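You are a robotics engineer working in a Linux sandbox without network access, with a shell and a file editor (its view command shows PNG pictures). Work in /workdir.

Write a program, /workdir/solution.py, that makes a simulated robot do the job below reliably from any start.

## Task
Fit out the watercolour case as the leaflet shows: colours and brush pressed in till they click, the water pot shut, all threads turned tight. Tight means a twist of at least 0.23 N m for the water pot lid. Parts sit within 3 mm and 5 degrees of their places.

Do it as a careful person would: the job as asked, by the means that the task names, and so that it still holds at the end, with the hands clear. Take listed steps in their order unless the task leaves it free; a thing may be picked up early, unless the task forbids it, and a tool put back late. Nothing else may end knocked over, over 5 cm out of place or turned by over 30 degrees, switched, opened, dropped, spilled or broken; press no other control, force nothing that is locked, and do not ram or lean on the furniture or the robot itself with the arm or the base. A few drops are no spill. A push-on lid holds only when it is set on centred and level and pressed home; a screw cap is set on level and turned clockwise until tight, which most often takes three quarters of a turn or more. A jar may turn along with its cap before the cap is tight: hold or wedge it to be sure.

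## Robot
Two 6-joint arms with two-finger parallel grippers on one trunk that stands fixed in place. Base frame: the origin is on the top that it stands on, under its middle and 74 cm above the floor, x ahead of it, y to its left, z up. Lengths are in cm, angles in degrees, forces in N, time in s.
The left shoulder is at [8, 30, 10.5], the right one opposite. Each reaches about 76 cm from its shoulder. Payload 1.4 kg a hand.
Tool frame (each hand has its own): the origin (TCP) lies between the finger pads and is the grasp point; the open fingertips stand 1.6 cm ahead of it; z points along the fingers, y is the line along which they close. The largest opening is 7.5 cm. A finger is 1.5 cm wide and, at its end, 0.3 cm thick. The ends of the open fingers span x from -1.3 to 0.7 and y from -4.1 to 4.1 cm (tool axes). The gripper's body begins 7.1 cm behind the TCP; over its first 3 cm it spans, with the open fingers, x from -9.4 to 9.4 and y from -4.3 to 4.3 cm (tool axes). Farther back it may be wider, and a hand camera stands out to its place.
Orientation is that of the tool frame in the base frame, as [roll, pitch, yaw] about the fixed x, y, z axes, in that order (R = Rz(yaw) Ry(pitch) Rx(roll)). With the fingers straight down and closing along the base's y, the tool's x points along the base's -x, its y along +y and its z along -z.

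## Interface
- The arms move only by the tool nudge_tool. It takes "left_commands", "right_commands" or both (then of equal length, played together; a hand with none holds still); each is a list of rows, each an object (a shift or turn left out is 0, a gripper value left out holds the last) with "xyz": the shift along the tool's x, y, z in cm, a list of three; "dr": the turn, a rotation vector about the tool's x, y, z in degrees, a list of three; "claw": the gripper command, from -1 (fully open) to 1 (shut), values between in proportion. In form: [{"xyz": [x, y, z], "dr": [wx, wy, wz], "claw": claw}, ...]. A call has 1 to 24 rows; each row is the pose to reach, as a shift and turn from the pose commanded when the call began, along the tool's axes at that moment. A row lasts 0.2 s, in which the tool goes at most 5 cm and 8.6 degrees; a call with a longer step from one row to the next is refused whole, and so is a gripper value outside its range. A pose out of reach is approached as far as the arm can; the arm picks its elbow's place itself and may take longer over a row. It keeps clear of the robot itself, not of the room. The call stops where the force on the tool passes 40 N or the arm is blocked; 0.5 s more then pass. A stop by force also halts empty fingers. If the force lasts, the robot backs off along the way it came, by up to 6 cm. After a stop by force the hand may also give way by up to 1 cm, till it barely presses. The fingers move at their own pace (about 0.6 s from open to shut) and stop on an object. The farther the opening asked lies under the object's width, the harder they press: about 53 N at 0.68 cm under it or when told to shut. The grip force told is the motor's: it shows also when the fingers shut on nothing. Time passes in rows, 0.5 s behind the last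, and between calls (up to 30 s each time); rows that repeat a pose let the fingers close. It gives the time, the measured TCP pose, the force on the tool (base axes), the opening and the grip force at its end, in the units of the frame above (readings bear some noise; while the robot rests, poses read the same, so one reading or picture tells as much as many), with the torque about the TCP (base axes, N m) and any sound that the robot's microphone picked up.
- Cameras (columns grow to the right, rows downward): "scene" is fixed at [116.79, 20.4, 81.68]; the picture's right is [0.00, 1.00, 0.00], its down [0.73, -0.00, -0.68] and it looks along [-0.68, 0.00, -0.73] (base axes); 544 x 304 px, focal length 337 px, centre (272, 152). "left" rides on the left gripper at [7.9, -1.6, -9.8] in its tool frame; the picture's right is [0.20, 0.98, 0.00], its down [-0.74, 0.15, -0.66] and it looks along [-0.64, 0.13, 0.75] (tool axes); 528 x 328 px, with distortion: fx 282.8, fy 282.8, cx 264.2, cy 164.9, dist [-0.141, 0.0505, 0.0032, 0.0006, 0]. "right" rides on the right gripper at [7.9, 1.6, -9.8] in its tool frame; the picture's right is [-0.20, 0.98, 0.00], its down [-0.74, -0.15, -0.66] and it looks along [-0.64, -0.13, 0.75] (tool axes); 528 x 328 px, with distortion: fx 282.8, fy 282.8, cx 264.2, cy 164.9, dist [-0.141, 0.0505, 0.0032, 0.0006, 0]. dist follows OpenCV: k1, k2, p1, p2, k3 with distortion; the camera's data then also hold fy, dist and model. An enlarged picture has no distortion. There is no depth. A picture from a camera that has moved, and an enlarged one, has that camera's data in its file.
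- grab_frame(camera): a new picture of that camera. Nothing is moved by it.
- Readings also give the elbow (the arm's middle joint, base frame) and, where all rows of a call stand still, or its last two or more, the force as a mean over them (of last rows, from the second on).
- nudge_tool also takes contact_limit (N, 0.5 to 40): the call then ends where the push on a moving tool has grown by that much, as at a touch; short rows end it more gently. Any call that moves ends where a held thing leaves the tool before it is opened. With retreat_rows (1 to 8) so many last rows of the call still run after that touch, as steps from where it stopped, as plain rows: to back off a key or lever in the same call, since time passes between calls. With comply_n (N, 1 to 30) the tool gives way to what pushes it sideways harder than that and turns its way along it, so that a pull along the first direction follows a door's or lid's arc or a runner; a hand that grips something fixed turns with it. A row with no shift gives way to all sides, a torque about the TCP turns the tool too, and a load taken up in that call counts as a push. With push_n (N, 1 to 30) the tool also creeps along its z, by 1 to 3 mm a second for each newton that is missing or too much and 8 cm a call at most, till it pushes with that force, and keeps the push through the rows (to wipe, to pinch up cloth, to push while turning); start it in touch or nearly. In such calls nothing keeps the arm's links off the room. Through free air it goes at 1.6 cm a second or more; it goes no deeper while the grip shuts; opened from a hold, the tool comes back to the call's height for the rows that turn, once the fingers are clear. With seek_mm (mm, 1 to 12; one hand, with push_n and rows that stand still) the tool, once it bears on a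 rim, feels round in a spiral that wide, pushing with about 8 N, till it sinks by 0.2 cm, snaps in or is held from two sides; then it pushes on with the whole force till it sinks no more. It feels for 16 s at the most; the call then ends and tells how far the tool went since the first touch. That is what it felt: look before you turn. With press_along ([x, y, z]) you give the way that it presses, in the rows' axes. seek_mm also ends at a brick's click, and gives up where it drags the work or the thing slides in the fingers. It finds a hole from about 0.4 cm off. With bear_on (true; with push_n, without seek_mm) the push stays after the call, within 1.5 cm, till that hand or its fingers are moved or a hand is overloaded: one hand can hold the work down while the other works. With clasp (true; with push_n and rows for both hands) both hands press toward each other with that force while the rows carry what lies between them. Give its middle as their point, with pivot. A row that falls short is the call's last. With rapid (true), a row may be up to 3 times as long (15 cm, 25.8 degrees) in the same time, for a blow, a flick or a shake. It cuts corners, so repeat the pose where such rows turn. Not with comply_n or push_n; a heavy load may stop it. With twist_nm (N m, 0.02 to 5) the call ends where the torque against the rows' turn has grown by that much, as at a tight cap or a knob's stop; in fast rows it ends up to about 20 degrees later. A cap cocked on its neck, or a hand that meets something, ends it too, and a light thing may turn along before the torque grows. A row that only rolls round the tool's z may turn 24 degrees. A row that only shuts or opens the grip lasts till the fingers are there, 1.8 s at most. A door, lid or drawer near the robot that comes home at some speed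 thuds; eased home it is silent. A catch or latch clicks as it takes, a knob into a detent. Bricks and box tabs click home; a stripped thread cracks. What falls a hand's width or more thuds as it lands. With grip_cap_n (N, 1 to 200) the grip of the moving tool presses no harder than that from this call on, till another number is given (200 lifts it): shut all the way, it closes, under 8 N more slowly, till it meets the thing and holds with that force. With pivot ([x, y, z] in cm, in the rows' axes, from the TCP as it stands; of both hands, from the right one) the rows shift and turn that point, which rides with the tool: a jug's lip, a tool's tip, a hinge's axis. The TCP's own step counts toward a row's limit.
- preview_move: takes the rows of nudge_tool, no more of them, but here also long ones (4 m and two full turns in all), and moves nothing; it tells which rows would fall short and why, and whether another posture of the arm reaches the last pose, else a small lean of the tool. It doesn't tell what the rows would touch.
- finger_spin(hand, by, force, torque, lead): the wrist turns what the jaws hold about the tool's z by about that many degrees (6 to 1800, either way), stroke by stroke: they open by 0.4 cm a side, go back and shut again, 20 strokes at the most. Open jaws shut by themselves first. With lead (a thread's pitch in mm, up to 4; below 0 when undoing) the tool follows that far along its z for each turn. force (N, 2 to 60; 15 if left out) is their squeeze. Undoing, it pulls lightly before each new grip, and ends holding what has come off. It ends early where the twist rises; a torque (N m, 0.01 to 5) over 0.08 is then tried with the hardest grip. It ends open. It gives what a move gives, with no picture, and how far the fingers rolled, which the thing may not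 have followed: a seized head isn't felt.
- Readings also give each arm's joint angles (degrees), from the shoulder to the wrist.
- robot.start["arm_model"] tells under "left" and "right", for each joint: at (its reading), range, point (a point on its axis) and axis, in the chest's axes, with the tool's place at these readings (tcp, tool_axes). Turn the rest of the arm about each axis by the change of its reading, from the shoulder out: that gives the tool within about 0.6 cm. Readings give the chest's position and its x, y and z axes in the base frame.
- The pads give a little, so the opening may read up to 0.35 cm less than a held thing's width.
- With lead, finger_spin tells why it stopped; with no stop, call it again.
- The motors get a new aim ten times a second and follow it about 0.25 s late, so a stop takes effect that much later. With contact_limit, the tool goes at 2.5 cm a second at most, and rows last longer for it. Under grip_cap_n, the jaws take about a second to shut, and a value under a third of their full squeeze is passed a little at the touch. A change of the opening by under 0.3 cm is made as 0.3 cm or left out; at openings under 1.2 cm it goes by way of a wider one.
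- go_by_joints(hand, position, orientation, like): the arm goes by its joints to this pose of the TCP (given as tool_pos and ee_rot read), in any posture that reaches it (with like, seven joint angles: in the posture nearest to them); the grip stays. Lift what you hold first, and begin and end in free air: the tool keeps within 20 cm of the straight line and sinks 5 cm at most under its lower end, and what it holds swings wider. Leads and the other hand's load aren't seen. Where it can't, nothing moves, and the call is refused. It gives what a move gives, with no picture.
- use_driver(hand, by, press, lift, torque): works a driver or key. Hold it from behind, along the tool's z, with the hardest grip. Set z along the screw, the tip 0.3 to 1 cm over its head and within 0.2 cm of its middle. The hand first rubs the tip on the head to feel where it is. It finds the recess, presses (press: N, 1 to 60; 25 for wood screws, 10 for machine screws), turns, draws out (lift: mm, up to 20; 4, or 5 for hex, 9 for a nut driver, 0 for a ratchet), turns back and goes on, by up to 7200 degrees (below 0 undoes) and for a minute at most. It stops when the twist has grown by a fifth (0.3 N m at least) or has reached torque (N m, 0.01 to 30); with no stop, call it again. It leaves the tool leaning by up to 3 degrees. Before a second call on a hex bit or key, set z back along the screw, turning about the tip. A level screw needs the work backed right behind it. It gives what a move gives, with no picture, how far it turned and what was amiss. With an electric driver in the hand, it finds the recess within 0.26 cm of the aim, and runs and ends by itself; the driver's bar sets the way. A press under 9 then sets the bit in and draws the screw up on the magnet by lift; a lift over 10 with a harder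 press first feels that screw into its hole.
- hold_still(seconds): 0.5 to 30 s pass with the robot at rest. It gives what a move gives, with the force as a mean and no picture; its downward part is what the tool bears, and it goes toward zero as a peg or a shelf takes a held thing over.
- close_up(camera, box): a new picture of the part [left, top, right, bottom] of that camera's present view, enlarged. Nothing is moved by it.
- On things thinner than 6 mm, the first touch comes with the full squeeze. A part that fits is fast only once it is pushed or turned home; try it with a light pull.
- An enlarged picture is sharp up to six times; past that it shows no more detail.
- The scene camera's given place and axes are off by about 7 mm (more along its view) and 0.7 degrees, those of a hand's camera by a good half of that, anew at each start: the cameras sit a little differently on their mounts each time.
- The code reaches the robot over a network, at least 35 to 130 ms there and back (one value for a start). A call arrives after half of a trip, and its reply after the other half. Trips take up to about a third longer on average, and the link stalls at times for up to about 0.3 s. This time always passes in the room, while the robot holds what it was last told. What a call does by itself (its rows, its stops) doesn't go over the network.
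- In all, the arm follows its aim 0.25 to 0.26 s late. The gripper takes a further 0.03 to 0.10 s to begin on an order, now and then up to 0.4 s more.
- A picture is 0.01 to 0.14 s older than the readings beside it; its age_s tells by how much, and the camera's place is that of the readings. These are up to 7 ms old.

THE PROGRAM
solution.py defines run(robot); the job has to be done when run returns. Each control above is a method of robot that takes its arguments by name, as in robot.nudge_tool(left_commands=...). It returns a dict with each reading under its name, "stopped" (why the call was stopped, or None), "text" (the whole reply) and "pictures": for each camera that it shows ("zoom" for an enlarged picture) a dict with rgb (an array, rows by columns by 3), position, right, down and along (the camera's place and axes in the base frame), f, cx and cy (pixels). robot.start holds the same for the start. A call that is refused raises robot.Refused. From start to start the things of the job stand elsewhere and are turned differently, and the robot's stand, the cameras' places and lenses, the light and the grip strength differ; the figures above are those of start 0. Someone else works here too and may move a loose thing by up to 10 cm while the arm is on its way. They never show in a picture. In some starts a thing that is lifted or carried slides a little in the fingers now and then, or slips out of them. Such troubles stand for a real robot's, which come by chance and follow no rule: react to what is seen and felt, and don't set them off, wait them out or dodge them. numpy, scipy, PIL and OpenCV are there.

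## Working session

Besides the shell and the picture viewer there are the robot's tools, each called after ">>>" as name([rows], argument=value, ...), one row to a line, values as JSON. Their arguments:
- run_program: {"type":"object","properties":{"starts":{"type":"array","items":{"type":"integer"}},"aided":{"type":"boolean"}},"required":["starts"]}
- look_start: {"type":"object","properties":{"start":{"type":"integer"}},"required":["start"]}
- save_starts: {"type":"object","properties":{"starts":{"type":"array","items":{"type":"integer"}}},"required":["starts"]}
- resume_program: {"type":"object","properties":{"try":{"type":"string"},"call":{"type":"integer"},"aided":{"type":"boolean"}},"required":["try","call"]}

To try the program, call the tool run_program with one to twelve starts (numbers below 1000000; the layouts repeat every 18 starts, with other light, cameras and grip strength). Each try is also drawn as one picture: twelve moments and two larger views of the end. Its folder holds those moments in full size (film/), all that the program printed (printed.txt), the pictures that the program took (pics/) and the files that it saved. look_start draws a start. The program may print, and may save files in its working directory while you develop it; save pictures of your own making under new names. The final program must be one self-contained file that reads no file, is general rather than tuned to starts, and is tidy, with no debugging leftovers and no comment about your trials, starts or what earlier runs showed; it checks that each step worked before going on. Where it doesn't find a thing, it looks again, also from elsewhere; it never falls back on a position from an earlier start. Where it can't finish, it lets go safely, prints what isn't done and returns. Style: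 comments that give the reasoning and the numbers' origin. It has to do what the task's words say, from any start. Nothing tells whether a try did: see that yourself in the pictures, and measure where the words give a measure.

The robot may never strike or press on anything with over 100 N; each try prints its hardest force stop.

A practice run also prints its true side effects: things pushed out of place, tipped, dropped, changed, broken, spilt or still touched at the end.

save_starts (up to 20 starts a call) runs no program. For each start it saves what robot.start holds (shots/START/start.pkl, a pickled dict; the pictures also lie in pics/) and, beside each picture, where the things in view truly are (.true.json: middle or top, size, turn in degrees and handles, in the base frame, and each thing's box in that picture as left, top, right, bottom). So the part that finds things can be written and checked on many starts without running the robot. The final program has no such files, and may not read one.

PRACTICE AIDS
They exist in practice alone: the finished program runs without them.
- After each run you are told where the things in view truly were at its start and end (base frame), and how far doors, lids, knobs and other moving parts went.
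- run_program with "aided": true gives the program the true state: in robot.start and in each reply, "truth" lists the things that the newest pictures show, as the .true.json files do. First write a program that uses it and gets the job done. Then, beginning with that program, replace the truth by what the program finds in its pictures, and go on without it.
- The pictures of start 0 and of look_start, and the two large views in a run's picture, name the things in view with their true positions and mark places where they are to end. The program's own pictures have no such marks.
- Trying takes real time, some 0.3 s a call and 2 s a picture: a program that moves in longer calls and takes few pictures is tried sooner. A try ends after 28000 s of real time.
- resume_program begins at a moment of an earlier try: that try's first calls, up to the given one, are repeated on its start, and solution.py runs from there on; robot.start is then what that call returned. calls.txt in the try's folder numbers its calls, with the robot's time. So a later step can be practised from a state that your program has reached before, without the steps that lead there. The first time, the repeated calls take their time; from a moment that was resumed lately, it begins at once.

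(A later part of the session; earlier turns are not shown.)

```bash
cd /workdir && cat src/h_job.py
```

```text
# ======================================================================================
# Taking things and setting them down
# ======================================================================================

def grasp(azimuth, tilt, height):
    """Tool poses in a thing's frame: the pads on its middle, the fingertips this high over its foot."""
    T = tool(np.zeros(3), azimuth, tilt)
    lowest = (carry(T, FINGER[:, :3])[..., 2] - FINGER[:, 3]).min(-1)
    T[..., :3, 3] = -carry(T, [0, 0, 0.95])
    T[..., 2, 3] = height - lowest
    return T


def grasps_of(name):
    """The ways to grip a thing: tool poses in its frame, and its width between the fingers."""
    tilts = np.arange(-25, 56, 5)
    if name in COLOURS:
        # A block goes 0.5 cm into its well, and the fingertips have to stay clear of the board.
        azimuth, tilt = grid([0, 90, 180, 270], tilts)
        return grasp(azimuth, tilt, 0.9), np.where(azimuth % 180, BLOCK[0], BLOCK[1])
    if name == "brush":
        azimuth, tilt = grid([0, 180], tilts)
        return grasp(azimuth, tilt, 0.12), 0 * tilt + 2 * BRUSH_RADIUS
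    azimuth, tilt = grid(np.arange(0, 360, 15), tilts)
    if name == "pot":
        return grasp(azimuth, tilt, 2.0), 0 * tilt + 2 * POT_RADIUS
    return grasp(azimuth, tilt, HEIGHTS[name] - LID_HEIGHT + 0.3), 0 * tilt + 2 * LID_RADIUS


def touches(point, azimuth, tilt, roll):
    """Tool poses in which the shut fingertips rest on a point."""
    T = tool(np.zeros(3), azimuth, tilt, roll)
    tips = carry(T, [[x, y, 1.45] for x in (-0.35, 0.55) for y in (-0.25, 0.25)])
    T[..., :3, 3] = point - np.concatenate([tips[..., :2].mean(-2), tips[..., 2:].min(-2)], -1)
    return T


def tilt_of(T):
    return lean_of(T @ pose(FINGERS_DOWN))


class Handler(World):
    OPEN, RELEASE = 1.6, 0.7  # how much wider than a thing the fingers are to take it, and to let go
    RISE = 4.0  # the height over a grasp from which the camera sees the thing out of the fingers' shade
    # Strokes that draw a thing nearer: how far the fingertips reach past its far edge, and lengths.
    # On a block's top they slip about as easily as it slides, and it tips if they get near its front.
    HOOKS, NUDGES = ((1.5, [4, 8, 12]), (1.0, [4, 8, 12]), (0.5, [3])), ((-0.5, [1.5]), (-1.1, [1.0]))

    def __init__(self, robot):
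        super().__init__(robot)
        self.width, self.refused = 0.0, []  # what the fingers read on the thing; tool poses that didn't work
        self.leaflet_moved = False

    def costs(self, poses, opening, without):
        """How awkward it is to bring the tool down to these poses; infinite where it can't be done."""
        Q = inverse(self.hand.base, np.array([poses, shifted(poses, self.RISE * UP)]))
        room = self.hand.room(Q).min(0)
        fine, coarse = np.full((2, len(poses)), -1.0)
        space = self.space(opening, without, loaded=False)
        fine[room > 2], coarse[room > 2] = np.minimum(*(space.gaps(q[room > 2]) for q in Q))
        cost = (np.maximum(1 - room / 20, 0) ** 2 * 3 + np.maximum(1 - coarse / 3, 0) ** 2 * 4
                + np.maximum(1 - fine / 0.7, 0) * 2 + (tilt_of(poses) / 35) ** 2
                + np.maximum(Q[0, :, 2] / 20 - 6, 0) ** 2)  # an elbow folded past 120 degrees brings the hand near the body
        refused = np.zeros(len(poses), bool)
        for T in self.refused:
            refused |= (norm(poses[:, :3, 3] - T[:3, 3], axis=1) < 1) & (norm(poses[:, :3, :3] - T[:3, :3], axis=(1, 2)) < 0.3)
        return np.where((fine > 0.1) & (coarse > 0.5) & ~refused, cost, np.inf)

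    def plan(self, name, goals, steepest=90):
        """The best grasp with which a thing can be taken and also set down at one of the goals."""
        G, widths = grasps_of(name)
        cost = np.full(len(G), np.inf)
        for width in set(widths):
            ways = np.flatnonzero((widths == width) & (tilt_of(G) <= steepest))
            pick = self.costs(self.things[name] @ G[ways], width + self.OPEN, [name])
            # A round thing can be set down turned any way, so the two best azimuths of each tilt will do.
            order = np.argsort(pick)[:np.isfinite(pick).sum()]
            rank = np.tril(np.isclose(*np.meshgrid(G[ways[order], 2, 0], G[ways[order], 2, 0]))).sum(1)
            ways, pick = ways[order[rank <= 2]], pick[order[rank <= 2]]
            if len(ways):
                place = self.costs((goals @ G[ways, None]).reshape(-1, 4, 4), width + self.RELEASE, [name])
                cost[ways] = pick + 1.5 * place.reshape(len(ways), -1).min(1)
        return (G[cost.argmin()], widths[cost.argmin()]) if cost.min() < np.inf else None

    def best_goal(self, goals, steepest=90):
        """The goal that the thing in the hand is set down at most easily, if any."""
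        poses = goals @ inv(self.in_hand)
        cost = self.costs(poses, self.hand.opening + self.RELEASE, [self.held]) + np.where(tilt_of(poses) > steepest + 4, np.inf, 0)
        cost += 0.02 * norm(poses[:, :3, 3] - self.hand.pose[:3, 3], axis=1)
        return cost.argmin() if cost.min() < np.inf else None

    def free_spots(self, name, radius=4.5):
        """Poses on the bare table, with that much room, where the hand can reach straight down."""
        waist = WAIST[self.hand.side] * [1, 1, 0]
        out, angle = grid(np.arange(22, 41, 3), np.arange(-110, 111, 6))
        spots = waist + out[:, None] * heading(angle)
        spots = spots[self.over_table(spots) > 2.5]
        reach = 9.5 if name == "brush" else 0
        obstacles = self.space(without=[name]).obstacles + [MAST] + sum(COLUMNS.values(), [])
        room = np.min([distance(spots + 0.5 * UP, o) for o in obstacles], axis=0) - reach
        ease = np.minimum(room, radius + 2) - 0.1 * np.abs(norm(spots - waist, axis=1) - 31)
        chosen = []
        for k in np.argsort(-ease):
            if room[k] > min(radius, room.max() - 1) and all(norm(spots[k] - p) > 5 for p in chosen):
                chosen.append(spots[k])
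        return np.array([level(x, y, 0, yaw) for x, y, _ in chosen[:8] for yaw in range(0, 360, 30)])

    def hover(self, T):
        """Go to the place above a pose; tells whether the robot will let the tool down from there."""
        self.travel(inverse(self.hand.base, shifted(T, self.RISE * UP)))
        if self.hand.reaches(np.array([shifted(T, self.RISE * UP), T])):
            return True
        self.refused.append(T)
        return False

    def refind(self, name):
        """Find a thing precisely, in a new picture; tells whether it is where it was thought to be."""
        before = self.things[name]
        self.look()
        if name not in self.seen:
            view, spread = self.view, (1, 1, 0, 0, 0, 6)
            fit = (fit_block(view, before, spread, 10) if name in COLOURS else fit_brush(view, before, spread, 10)
                   if name == "brush" else fit_round(view, before, name, spread, 10))
            self.things[name] = before
            least = 0.3 if name == "brush" else 0.5  # a third of the brush may lie outside the picture
            if fit.share < least or name in COLOURS and COLOURS[paint_of(view, fit.T).argmin()] != name:
                self.search(name)
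                return False
            self.things[name] = fit.T
        # Of the poses that look alike, keep the one that the grasp was planned for.
        after = self.things[name]
        turn = yaw_of(after) - yaw_of(before)
        turn = wrap(turn, 180) if name in COLOURS else wrap(turn) if name == "brush" else 0
        self.things[name] = after @ level(0, 0, 0, yaw_of(before) + turn - yaw_of(after))
        return norm(after[:3, 3] - before[:3, 3]) < 1.2 and abs(turn) < 8

    def approach(self, name, G):
        """Find a thing precisely and hover over the tool pose G of its frame; tells whether all is as planned."""
        top = carry(self.things[name], UP * HEIGHTS[name])
        sight = carry(self.things[name] @ G, CAMERA_IN_TOOL[self.hand.side]) + self.RISE * UP - top
        if sight[2] > 0.5 * norm(sight):
            return self.hover(self.things[name] @ G) and self.refind(name)
        # From a hand that leans far the camera only grazes the table, so look from higher up first.
        return self.face(top) and self.refind(name) and self.hover(self.things[name] @ G)

    def pick(self, name, G, width):
        hand = self.hand
        hand.grip = 1 - (width + self.OPEN) / 3.75
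        if not self.approach(name, G):
            return
        T = self.things[name] @ G
        if self.costs(T[None], width + self.OPEN, [name])[0] == np.inf:
            return
        if hand.settle(shifted(T, min(HEIGHTS[name], 3.0) * UP), 0.2) > 0.6 or hand.settle(T, 0.18) > 0.6:
            self.refused.append(T)
            raise Trouble(f"the fingers don't get round the {name}")
        hand.set_opening(0)
        if not -0.45 < hand.opening - width < 0.25:
            hand.set_opening(width + self.OPEN)
            if name == "brush" and self.things[name][2, 3] < BOARD[2]:  # one picture hardly tells whether it lies on its rest or on the table
                self.brush_height = self.things[name][2, 3] = REST_HEIGHT - self.brush_height
            raise Trouble(f"the grip missed the {name}")
        # The closing fingers have squared it and drawn it to their middle.
        off = untwist(inv(G) @ inv(self.things.pop(name)) @ hand.pose)
        self.held, self.in_hand, self.width = name, inv(G @ twist(off * [1, 0, 1, 0, 1, 0])), hand.opening
        if name == "brush":
            self.brush_height = 0.0
        self.rise()

    def rise(self, by=RISE):
        self.hand.move(shifted(self.hand.pose, by * UP))

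    def let_go(self):
        name, hand = self.held, self.hand
        self.things[name], self.held = hand.pose @ self.in_hand, None
        hand.set_opening(hand.opening + 0.15 + self.RELEASE)
        self.rise()

    def still_held(self):
        """Whether the fingers still read the thing's width; if not, note where it was lost."""
        if self.held and self.hand.opening < self.width - 0.6:
            self.lost_at[self.held], self.held = self.hand.pose[:3, 3] * [1, 1, 0], None
        return self.held is not None

    def see_load(self, view):
        """Things slide in the fingers at times."""
        name = self.held
        if not self.still_held():
            raise Trouble(f"the {name} has slipped out")
        if name == "brush":
            # The end of its red handle, the last five points of the outline, shows how far it has slid.
            fit = fit_brush(view, self.hand.pose @ self.in_hand, (0.7, 0.05, 0.1, 0, 3, 0.7), 30)
            if fit.share > 0.3 and fit.agree[-5:].sum() >= 2:
                self.in_hand = inv(self.hand.pose) @ fit.T
        else:
            in_hand, strength = find_in_hand(view, self.hand.pose, name, self.in_hand)
            if strength > 0.35:
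                self.in_hand = in_hand

    def set_down(self, spots):
        """Set the thing in the hand on the table, at one of these poses. If it sits so askew that
        the hand can't bring it down level, it is set on an edge, and falls flat."""
        name, hand = self.held, self.hand
        for lean in (0, 0, 0, 10, 20, 30, 45):
            goals = (spots[:, None] @ [twist([0, 0, 2 * np.sin(np.radians(lean)), *(angle * self.in_hand[1, :3])])
                                       for angle in {lean, -lean}]).reshape(-1, 4, 4)
            k = self.best_goal(shifted(goals, 0.4 * UP))  # the fingers may have gripped it quite low
            if k is not None and self.hover(goals[k] @ inv(self.in_hand)):
                self.look()
                self.see_load(self.view)
                if self.best_goal(shifted(goals[k:k + 1], 0.4 * UP)) is not None:
                    hand.settle(shifted(goals[k] @ inv(self.in_hand), 0.8 * UP), 0.3)
                    hand.follow(hand.line(shifted(goals[k] @ inv(self.in_hand), -0.15 * UP)), 0.15)
                    self.let_go()
                    self.things[name] = upright(self.things[name])
                    return
        raise Trouble(f"no place to set the {name} down")

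    def plan_drag(self, name, strokes):
        """How to draw a thing that can't be gripped to a better place: a tool pose in which the back
        of the shut fingers lies over its far edge, and the shift. None if there is no way."""
        waist, at = WAIST[self.hand.side], self.things[name][:3, 3]
        obstacles = self.space(without=[name]).obstacles + [MAST] + sum(COLUMNS.values(), [])
        aslant, tilt, roll = grid(np.arange(-30, 31, 7.5), [0, 10, 20, 30, 36, 42, *range(48, 73, 3)], [-90, 90])
        slope = np.tan(np.radians(79 - tilt))  # of their back: the fingers thicken by 11 degrees
        for past, lengths in strokes if name != "brush" else ():
            sink = np.clip(past * slope, 0, HEIGHTS[name] - 0.6)
            # Its way has to be bare, and to end nearer to where the arm works best, 35 cm out.
            length, angle = grid(lengths, bearing(at - waist) + np.arange(0, 360, 10))
            shifts = -length[:, None] * heading(angle)
            ways = at + 0.5 * UP + shifts[:, None] * np.linspace(0.25, 1, 8)[:, None]
            room = np.min([distance(ways, o) for o in obstacles], axis=0)
            gain = abs(norm((at - waist)[:2]) - 35) - np.abs(norm((at + shifts - waist)[:, :2], axis=1) - 35)
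            gain += 2 * (np.minimum(room[:, -1], 4) - min(4, *(distance(at + 0.5 * UP, o) for o in obstacles)))
            fair = (room.min(1) > 2.4) & (self.over_table(at + shifts) > -1) & (gain > 0.3 * length)
            for k in np.flatnonzero(fair)[np.argsort(-gain[fair])]:
                # The point that will meet the edge lies in line with the thing's middle.
                edge = LID_RADIUS if name in ROUND else np.abs(heading(angle[k] - yaw_of(self.things[name]))) @ BLOCK / 2
                meets = at + HEIGHTS[name] * UP + np.outer(edge + past - sink / slope, heading(angle[k]))
                tips = meets + sink[:, None] * (heading(angle[k] + aslant) / slope[:, None] - UP)
                T = touches(tips, angle[k] + aslant, tilt, roll)
                cost = self.costs(T, 0, [name]) + (aslant / 15) ** 2
                for part in (0.25, 0.5, 0.75, 1):
                    cost[cost < np.inf] += self.costs(shifted(T[cost < np.inf], part * shifts[k]), 0, [name]) / 2
                if cost.min() < np.inf:
                    return T[cost.argmin()], shifts[k]
        return None

    def drag(self, name, T, shift):
        hand, at = self.hand, self.things[name][:3, 3]
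        hand.grip = 1
        if self.approach(name, inv(self.things[name]) @ T):
            T = shifted(T, self.things[name][:3, 3] - at)
            hand.settle(shifted(T, 1.6 * UP), 0.25)
            # Where the fingertips can't get far below the edge, they have to bear on it.
            press = np.interp(carry(T, [0, 0, 1.45])[2], [0.9, 1.7], [0, 3])
            hand.follow(hand.line(T), 0.15, press)
            hand.follow(inverse(hand.base, between(T, shifted(T, shift), np.linspace(0.05, 1, 20))), 0.25, press)
            self.things[name] = shifted(self.things[name], shift)
            self.rise()

    def within_reach(self, name, strokes, without=()):
        """Whether a thing could be gripped or drawn if those others were not there."""
        things, self.things = self.things, {n: T for n, T in self.things.items() if n not in without}
        try:
            return bool(self.plan(name, self.free_spots(name)) or self.plan_drag(name, strokes))
        finally:
            self.things = things

    def ease_leaflet_back(self):
        """Slide the leaflet's near end back, by the foot of its board. It turns about a point some
        22 cm past its middle, so 6 cm there turn it by 8 degrees and shift its middle by 3 cm."""
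        hand, leaflet = self.hand, self.things["leaflet"]
        end = np.sign(carry(inv(leaflet), WAIST[hand.side])[0])
        inset, aslant, tilt, roll = grid([2, 4, 6], np.arange(-90, 91, 15), [0, 10, 20, 30], [-90, 0, 90, 180])
        starts = np.c_[end * (LEAFLET[0] / 2 - inset), 0 * inset - 2.6, 0 * inset + 1]
        T, shift = leaflet @ touches(starts, 90 + aslant, tilt, roll), 8.4 * leaflet[:3, 1]
        cost = self.costs(T, 0, []) + self.costs(shifted(T, shift), 0, ["leaflet"]) + 0.3 * inset
        hand.grip = 1
        if cost.min() == np.inf or not self.hover(T[cost.argmin()]):
            raise Trouble("the leaflet is in the way")
        hand.settle(T[cost.argmin()], 0.3)
        self.leaflet_moved = True
        self.things["leaflet"] = leaflet @ level(-22 * end, 0, 0, 8 * end) @ level(22 * end, 0)
        hand.move(shifted(T[cost.argmin()], shift), 0.2)
        hand.move(shifted(hand.pose, self.RISE * UP - 0.4 * shift))
        self.see_leaflet()

    def put_aside(self, name, away_from):
        """Move a thing to a free spot, 15 cm from that point if there is one."""
        def spots():
            spots = self.free_spots(name)
            away = norm(spots[:, :3, 3] - away_from, axis=1)
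            return spots[away > min(15, away.max() - 1)]

        self.fetch(name, spots)
        self.set_down(spots())

    def bring_within_reach(self, name):
        """Do one thing toward gripping what can't be gripped now: draw it nearer, or clear the way."""
        if plan := self.plan_drag(name, self.HOOKS):
            return self.drag(name, *plan)
        if self.face(self.things[name][:3, 3]) and not self.refind(name):
            return None  # it lies elsewhere, so plan anew
        at = self.things[name][:3, 3]
        near = {n: norm(T[:3, 3] - at) for n, T in self.things.items() if n in LOOSE and n not in {name, *self.seated}}
        near = sorted((n for n in near if near[n] < 20), key=near.get)
        movable = [n for n in near if n != "brush" and self.within_reach(n, self.HOOKS)]
        for strokes in (self.HOOKS, self.NUDGES):
            if plan := self.plan_drag(name, strokes):
                return self.drag(name, *plan)
            if movable and self.within_reach(name, strokes, near):
                return self.put_aside(next((n for n in movable if self.within_reach(name, strokes, [n])), movable[0]), at)
        if self.leaflet_moved or not self.within_reach(name, self.HOOKS + self.NUDGES, near + ["leaflet"]):
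            raise Trouble(f"the {name} is out of reach")
        return self.ease_leaflet_back()

    def fetch(self, name, goals, steepest=90):
        """Get a thing into the hand such that it can be set at one of the poses that goals() gives,
        by way of the table if need be; gives that goal's number."""
        regrips = 0
        for _ in range(14):
            if self.held:
                k = self.best_goal(goals(), steepest) if self.held == name else None
                if k is not None:
                    return k
                if (regrips := regrips + 1) > 3:
                    break
                self.set_down(self.free_spots(self.held))
            if name not in self.things:
                self.search(name)
            if plan := self.plan(name, goals(), steepest) or self.plan(name, self.free_spots(name)):
                self.pick(name, *plan)
            else:
                self.bring_within_reach(name)
        raise Trouble(f"the {name} can't be taken")
```

```bash
cd /workdir && cat src/i_job.py
```

```text
# ======================================================================================
# The job
# ======================================================================================

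CLOCKWISE = np.arange(0, -360, -10)  # azimuths of the tool as it turns the lid
LID_GRASP = grasp(0.0, 0.0, 0.3)
# The second hand holds the pot low and a little from below, with its fingertips 1.2 cm past the
# axis. That keeps it over 1 cm from the first, however that is turned.
POT_GRASP = tool(1.2 * UP, 0, 102) @ pose(p=(0, 0, -0.4))
STAND_OFF = pose(p=(0, 0, -10))  # where the second hand waits, from its hold on the pot
TIGHT = 0.36  # N m: the 0.23 that is asked, and three times the scatter of the reading


class Job(Handler):
    def __init__(self, robot):
        super().__init__(robot)
        self.tight = False

    # ---------------------------------------------------------------- into the case

    def clicked(self):
        return any("snap" in sound or "click" in sound for sound in self.robot.heard)

    def press(self, forces):
        """Press down ever harder, till the click."""
        for force in forces:
            if self.clicked() or self.hand.bear([-force * UP] * 2):
                break
        self.hand.relax()

    def lay_in(self, name, seats, depth):
        """Fetch a part and lower it into one of its seats (poses in the case's frame), which begin
        that much higher. It ends with the part there, still held."""
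        hand, (G, widths) = self.hand, grasps_of(name)
        # A hand that leans little sees and presses best.
        possible = self.costs((self.things["case"] @ seats[:2, None] @ G).reshape(-1, 4, 4), widths.min() + self.RELEASE, [name]) < np.inf
        if not possible.any():
            raise Trouble(f"the place of the {name} is out of reach")
        steepest = max(np.resize(tilt_of(G), len(possible))[possible].min() + 11, 31)
        seat = seats[self.fetch(name, lambda: self.things["case"] @ seats, steepest)]

        def target(rise):
            return shifted(self.things["case"] @ seat @ inv(self.in_hand), rise * UP)

        for _ in range(4):
            aimed = target(0)
            if not self.hover(aimed):
                raise Trouble(f"the hand can't bring the {name} to its place")
            self.look()
            self.see_load(self.view)
            if not self.see_case(self.view):
                self.look_at_case()
                aimed = target(0)
                self.hover(aimed)
            if norm(target(0)[:3, 3] - aimed[:3, 3]) < 1:
                break
        if self.costs(target(0)[None], hand.opening + self.RELEASE, [name])[0] == np.inf:
            raise Trouble(f"the hand has no room at the place of the {name}")
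        hand.settle(target(depth + 1.6), 0.2)
        for _ in range(3):
            hand.settle(target(depth + 0.4), 0.07)
            view = hand.look()
            self.see_load(view)
            self.see_case(view)
            if norm((target(0) - hand.pose)[:2, 3]) < 0.1:
                break
        self.robot.heard.clear()
        hand.follow(hand.line(target(0)), 0.2)
        # A light push to each side in turn lets it slide off the lead-in; a firmer one, off the rim.
        # Nothing guides the brush lengthwise, so that is only pushed across.
        for push, count in ((1.5, 4), (3.0, 8)):
            if not self.clicked():
                angles = [90, 270] if name == "brush" else [0, 180, 90, 270, 45, 225, 135, 315][:count]
                sides = push * heading(yaw_of(self.things["case"]) + np.repeat(angles, 2))
                hand.bear(np.r_[sides, [[0, 0, 0]]] - 3 * UP)
            off = (hand.pose - target(0))[:3, 3]  # the well's walls keep it within 0.25 cm
            if self.clicked() or off[2] < 0.5 * depth and norm(off[:2]) < 0.35:
                return seat
        raise Trouble(f"the {name} doesn't go into its place")

    def press_on_top(self, name, point):
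        """Press a part that lies in its place with the shut fingertips."""
        hand = self.hand
        T = touches(point, *grid(np.arange(0, 360, 15), np.arange(0, 41, 5), [0]))
        cost = self.costs(T, 0, [name])
        hand.grip = 1
        if cost.min() == np.inf or not self.hover(T[cost.argmin()]):
            raise Trouble(f"the fingertips don't reach the {name}")
        hand.settle(shifted(T[cost.argmin()], 0.6 * UP), 0.15)
        hand.follow(hand.line(shifted(T[cost.argmin()], -0.2 * UP)), 0.15)
        self.press((5, 14, 19, 24, 30))
        self.rise()

    def press_brush(self, seat):
        """It clicks only within 0.25 cm of its place, and a camera that looks along it can't tell
        that for sure. So if it doesn't, ease it up, shift it between the clips and press again."""
        for along in (0, 0.3, -0.3, 0.6, -0.6):
            if along:
                T = seat @ level(along, 0) @ inv(self.in_hand)
                self.hand.settle(shifted(T, 0.4 * UP), 0.1)
                self.hand.follow(self.hand.line(T), 0.2)
            self.press((8, 13, 19))
            if self.clicked():
                return

    def click_in(self, name):
        """Press a colour into its well, or the brush into its clips."""
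        if name == "brush":
            seat = self.lay_in(name, level(*BRUSH_SEAT)[None], CLIP_TOP - BRUSH_SEAT[2])
            self.press_brush(self.things["case"] @ seat)
        else:
            seat = self.lay_in(name, level(*WELLS[name], np.array([0, 180])), BOARD[2] - WELLS[name][2])
            self.press((8, 13, 18, 23))
        self.let_go()
        self.things[name] = self.things["case"] @ seat
        if not self.clicked():
            self.press_on_top(name, carry(self.things[name], UP * HEIGHTS[name]))
        if not self.clicked():
            raise Trouble(f"the {name} doesn't click")
        self.seated.add(name)

    def seat_pot(self):
        name = "shut pot"
        if self.held:  # it hangs askew after the twisting; the table squares it
            self.set_down(self.free_spots(name))
        seat = self.lay_in(name, level(*RING, np.arange(0, 360, 30)), RING_TOP - RING[2])
        self.hand.bear([-5 * UP] * 2)
        self.hand.relax()
        self.let_go()
        # Nothing clicks here, so look. A pot that stood on the ring would be 1.1 cm higher or 0.5 cm off.
        self.look()
        self.see_case(self.view)
        self.things[name] = self.things["case"] @ seat
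        fit = fit_round(self.view, self.things[name], name, (0.6, 0.6, 0.6, 0, 0, 0), 14)
        off = carry(inv(self.things[name]), fit.T[:3, 3])
        DEBUG(self, ('seat', fit.share, *off))
        if fit.share < 0.5 or norm(off[:2]) > 0.45 or off[2] > 0.6:
            if fit.share >= 0.5:
                self.things[name] = fit.T
            raise Trouble("the pot doesn't stand in its ring")
        self.seated.add(name)

    # ---------------------------------------------------------------- the lid

    def ready_other_hand(self):
        """Calibrate the other arm too. Both arms see the case, which ties their maps together."""
        self.tuck()
        with self.other_hand() as hand:
            hand.frame = np.eye(4)
            try:
                case = self.calibrate()[2]
            finally:
                self.tuck()
        self.look_at_case()
        frame = upright(self.things["case"]) @ inv(case)
        span = norm(carry(frame, WAIST[hand.side]) - WAIST[self.hand.side])
        if abs(span - norm(WAIST["left"] - WAIST["right"])) > 1.5 or abs(yaw_of(frame)) > 14:
            raise Trouble("the arms disagree on where the case is")
        hand.frame = frame

    def turns_at(self, pot, without):
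        """The longest run of azimuths through which the hand can turn the lid of a pot at this pose."""
        possible = self.costs(pot @ level(0, 0, LID_SHUT, CLOCKWISE) @ LID_GRASP, 2 * LID_RADIUS + self.OPEN, without) < np.inf
        lengths = np.cumprod([np.roll(possible, -k) for k in range(len(possible))], axis=0).sum(0)
        return CLOCKWISE[lengths.argmax()] + CLOCKWISE[:lengths.max()]

    def fetch_upright(self, name, goals):
        """Take a round thing with the fingers straight down; its azimuth then counts as the tool's."""
        self.fetch(name, goals, 1)
        self.in_hand = self.in_hand @ level(0, 0, 0, yaw_of(inv(self.in_hand) @ pose(FINGERS_DOWN)))

    def regrip_lid(self, lids):
        """Open the fingers, turn back through these poses of the lid, and grip it at the first."""
        hand = self.hand
        hand.set_opening(2 * LID_RADIUS + self.OPEN)
        hand.follow(inverse(hand.base, lids[::-1] @ LID_GRASP))
        hand.settle(lids[0] @ LID_GRASP, 0.12)
        hand.set_opening(0)
        if abs(hand.opening - self.width) > 0.3:
            raise Trouble("the grip missed the lid")

    def screw_lid(self):
        """Set the lid on the pot and run it down its thread. It ends with the fingers still on it."""
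        hand = self.hand
        if "pot" not in self.things:
            self.search("pot")

        def turns(pot):
            return self.turns_at(level(*pot[:2, 3]), ["pot", "lid"])

        if len(turns(self.things["pot"])) < 14:
            spots = self.free_spots("pot").reshape(-1, 12, 4, 4)
            room = np.array([len(turns(spot[0])) for spot in spots])
            spots = spots[room >= min(room.max(), 16)].reshape(-1, 4, 4)
            self.fetch("pot", lambda: spots)
            self.set_down(spots)

        def lid_at(height, azimuth):
            return level(*self.things["pot"][:2, 3], height, azimuth)

        self.fetch_upright("lid", lambda: lid_at(LID_SET, CLOCKWISE[::3]))
        for _ in range(3):
            azimuths = turns(self.things["pot"])[1:-1]
            if len(azimuths) < 7:
                raise Trouble("no room to turn the lid")
            self.travel(inverse(hand.base, lid_at(11.5, azimuths[0]) @ inv(self.in_hand)))  # lower down, the lid hides the pot
            if self.refind("pot"):
                break
        else:
            raise Trouble("the pot doesn't stay in its place")
        self.see_load(self.view)
        hand.settle(lid_at(LID_SET + 1.8, azimuths[0]) @ inv(self.in_hand), 0.2)
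        self.see_load(hand.look())
        hand.settle(lid_at(LID_SET + 0.6, azimuths[0]) @ inv(self.in_hand), 0.08)
        hand.follow(hand.line(lid_at(LID_SET - 0.1, azimuths[0]) @ inv(self.in_hand)), 0.15)
        self.round = ["shut pot"]
        try:
            self.run_down(azimuths)
        except Trouble:
            self.let_go()
            raise
        finally:
            self.lost_at["shut pot"] = self.things.pop("pot")[:3, 3]
            self.things.pop("lid", None)
        self.held, self.in_hand = "shut pot", self.in_hand @ level(0, 0, -LID_SHUT)

    def run_down(self, azimuths):
        """The thread takes a turn and a half. Pressed down with 16 N, the pot stands still for that
        and then slips round on the table, at about 0.12 N m."""
        hand, turned = self.hand, 0
        while turned < 640:
            if turned:
                self.regrip_lid(level(*(hand.pose @ self.in_hand)[:2, 3], max(LID_SET - PITCH * turned / 360, LID_SHUT), azimuths))
                self.in_hand = inv(LID_GRASP)
            hand.bear([-6 * UP])
            way = level(*(hand.pose @ self.in_hand)[:3, 3], azimuths[1:]) @ inv(self.in_hand)
            if hand.follow(inverse(hand.base, way), press=16):
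                raise Trouble("turning the lid was stopped: " + hand.reply["stopped"])
            hand.relax()
            turned += azimuths[0] - azimuths[-1]

    def lift_by_lid(self):
        """If the thread has taken, the pot comes along."""
        self.rise(8)
        self.round = ["pot"]
        self.look()
        if "pot" in self.seen:
            self.held, self.round, self.in_hand = "lid", ["lid", "pot"], self.in_hand @ level(0, 0, LID_SHUT)
            raise Trouble("the lid's thread has not taken")
        self.round = ["shut pot"]

    def meeting(self):
        """A pose of the pot in the air where the other hand can hold it, and the azimuths through
        which this one can turn its lid. So high up, the wrist needs the pot to lean a little."""
        x, y, z, turn, lean = grid(np.arange(24, 47, 4), np.arange(-28, 29, 4), [9, 12, 15], [-20, 0, 20], [10, 20, 30])
        feet = np.c_[x, y, z]
        out, across = (bearing(feet - WAIST[hand.side]) for hand in (self.hand, self.other))
        pots = pose(rot(2, out) @ rot(1, -lean) @ rot(2, across + turn - out), feet)
        with self.other_hand():
            cost = self.costs(pots @ POT_GRASP, 7.5, ["other arm"]) + self.costs(pots @ POT_GRASP @ STAND_OFF, 7.5, [])
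        cost += self.costs(pots @ level(0, 0, LID_SHUT, out - across - turn) @ LID_GRASP, 2 * LID_RADIUS + self.OPEN, ["other arm"])
        cost += (lean / 20) ** 2 + 0.03 * norm(feet - self.hand.pose[:3, 3], axis=1)
        cost[self.over_table(feet) < 2] = np.inf
        for k in np.argsort(cost)[:40]:
            azimuths = self.turns_at(pots[k], ["other arm"])
            if cost[k] < np.inf and len(azimuths) >= 14:
                return pots[k], azimuths[len(azimuths) // 2 - 6:][:12]
        raise Trouble("no room for both hands at the pot")

    def tighten(self):
        """The table can't hold the pot against the twist that is asked, so the other hand does."""
        hand, (pot, azimuths) = self.hand, self.meeting()

        def twist_read():
            return hand.reply[hand.side + "_moment"] @ pot[:3, 2]

        with self.other_hand() as other:
            other.grip = -1
            self.travel(inverse(other.base, pot @ POT_GRASP @ STAND_OFF))
        try:
            self.travel(inverse(hand.base, pot @ level(0, 0, 0, azimuths[0]) @ inv(self.in_hand)))
            self.see_load(hand.look())
            # A turn in free air shows how much of the twist that is read is the wrist's own friction.
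            hand.move(pot @ level(0, 0, 0, azimuths[1]) @ inv(self.in_hand))
            friction = twist_read()
            pot[:3, 3] = (hand.pose @ self.in_hand)[:3, 3]
            other.settle(pot @ POT_GRASP @ pose(p=(0, 0, -4)), 0.3)
            other.settle(pot @ POT_GRASP, 0.25)
            other.set_opening(0)
            DEBUG(self, ('gripped', friction))
            if not -0.45 < other.opening - 2 * POT_RADIUS < 0.25:
                raise Trouble("the other hand missed the pot")
            for stroke in range(8):
                if stroke:
                    self.regrip_lid(hand.pose @ self.in_hand @ level(0, 0, LID_SHUT, azimuths[1:] - azimuths[-1]))
                    self.in_hand = inv(level(0, 0, LID_SHUT) @ LID_GRASP)
                start = hand.pose @ self.in_hand
                # The twist grows by about 0.07 N m in each of these steps.
                for angle in np.arange(5, azimuths[1] - azimuths[-1] + 1, 5):
                    if hand.follow(inverse(hand.base, start @ level(0, 0, 0, -angle) @ inv(self.in_hand))):
                        raise Trouble("tightening was stopped: " + hand.reply["stopped"])
                    DEBUG(self, (angle, twist_read() - friction))
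                    if twist_read() - friction >= TIGHT:
                        self.tight = True
                        break
                hand.relax()
                if self.tight:
                    return
            raise Trouble("the lid doesn't get tight")
        finally:
            if hand.grip < 1:  # a mishap between two strokes: the pot must not fall
                hand.set_opening(0)
            with self.other_hand():
                other.set_opening(7.5)
                if norm(other.pose[:3, 3] - pot[:3, 3]) < 8:
                    other.move(other.pose @ STAND_OFF)
                self.tuck()

    def shut_pot(self):
        name = "shut pot"
        if name in self.round and self.held != name:  # after a mishap: see whether the lid is still on
            self.round = ROUND
            with contextlib.suppress(Trouble):
                self.search(name)
            self.round = ["lid", "pot"] if "pot" in self.things else [name]
        if self.tight:
            return
        if name in self.round:
            self.fetch_upright(name, lambda: self.free_spots(name))
        else:
            self.screw_lid()
        if self.hand.pose[2, 3] < 12:
            self.lift_by_lid()
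        self.tighten()

    # ---------------------------------------------------------------- the whole

    def recover(self):
        """Get the hand clear after a step has failed."""
        self.robot.hold_still(seconds=0.5)
        self.hand.aim = None
        self.still_held()
        if self.hand.pose[2, 3] < 8:
            self.rise()

    def attempt(self, step, *arguments):
        """Do a step, and again if it fails; tells whether it worked."""
        for failures in range(4):
            try:
                if failures == 2 and self.held:  # it may sit otherwise than it seems to; a fresh grip mends that
                    self.set_down(self.free_spots(self.held))
                step(*arguments)
                return True
            except Exception as trouble:  # a fit that breaks down must not leave a part in the hand either
                print(f"{step.__name__}: {trouble}")
                DEBUG(self, trouble)
                with contextlib.suppress(Trouble):
                    self.recover()
        return False

    def clear_off(self):
        if self.held:
            self.set_down(self.free_spots(self.held))
        self.tuck()


def run(robot):
    job = Job(robot)
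    if not job.attempt(job.survey):
        print("Not done: the case was not found, so nothing is fitted.")
        return
    # What fails at first gets a second turn, when the table is emptier.
    for name in 2 * ORDER + 2 * ["brush"]:
        if name not in job.seated:
            job.attempt(job.click_in, name)
    if job.attempt(job.ready_other_hand) and job.attempt(job.shut_pot):
        job.attempt(job.seat_pot)
    job.attempt(job.clear_off)
    undone = [name for name in ORDER + ["brush", "shut pot"] if name not in job.seated]
    print("Not in place: " + ", ".join(undone) if undone else "All parts are in place.")


def DEBUG(*a): pass
```

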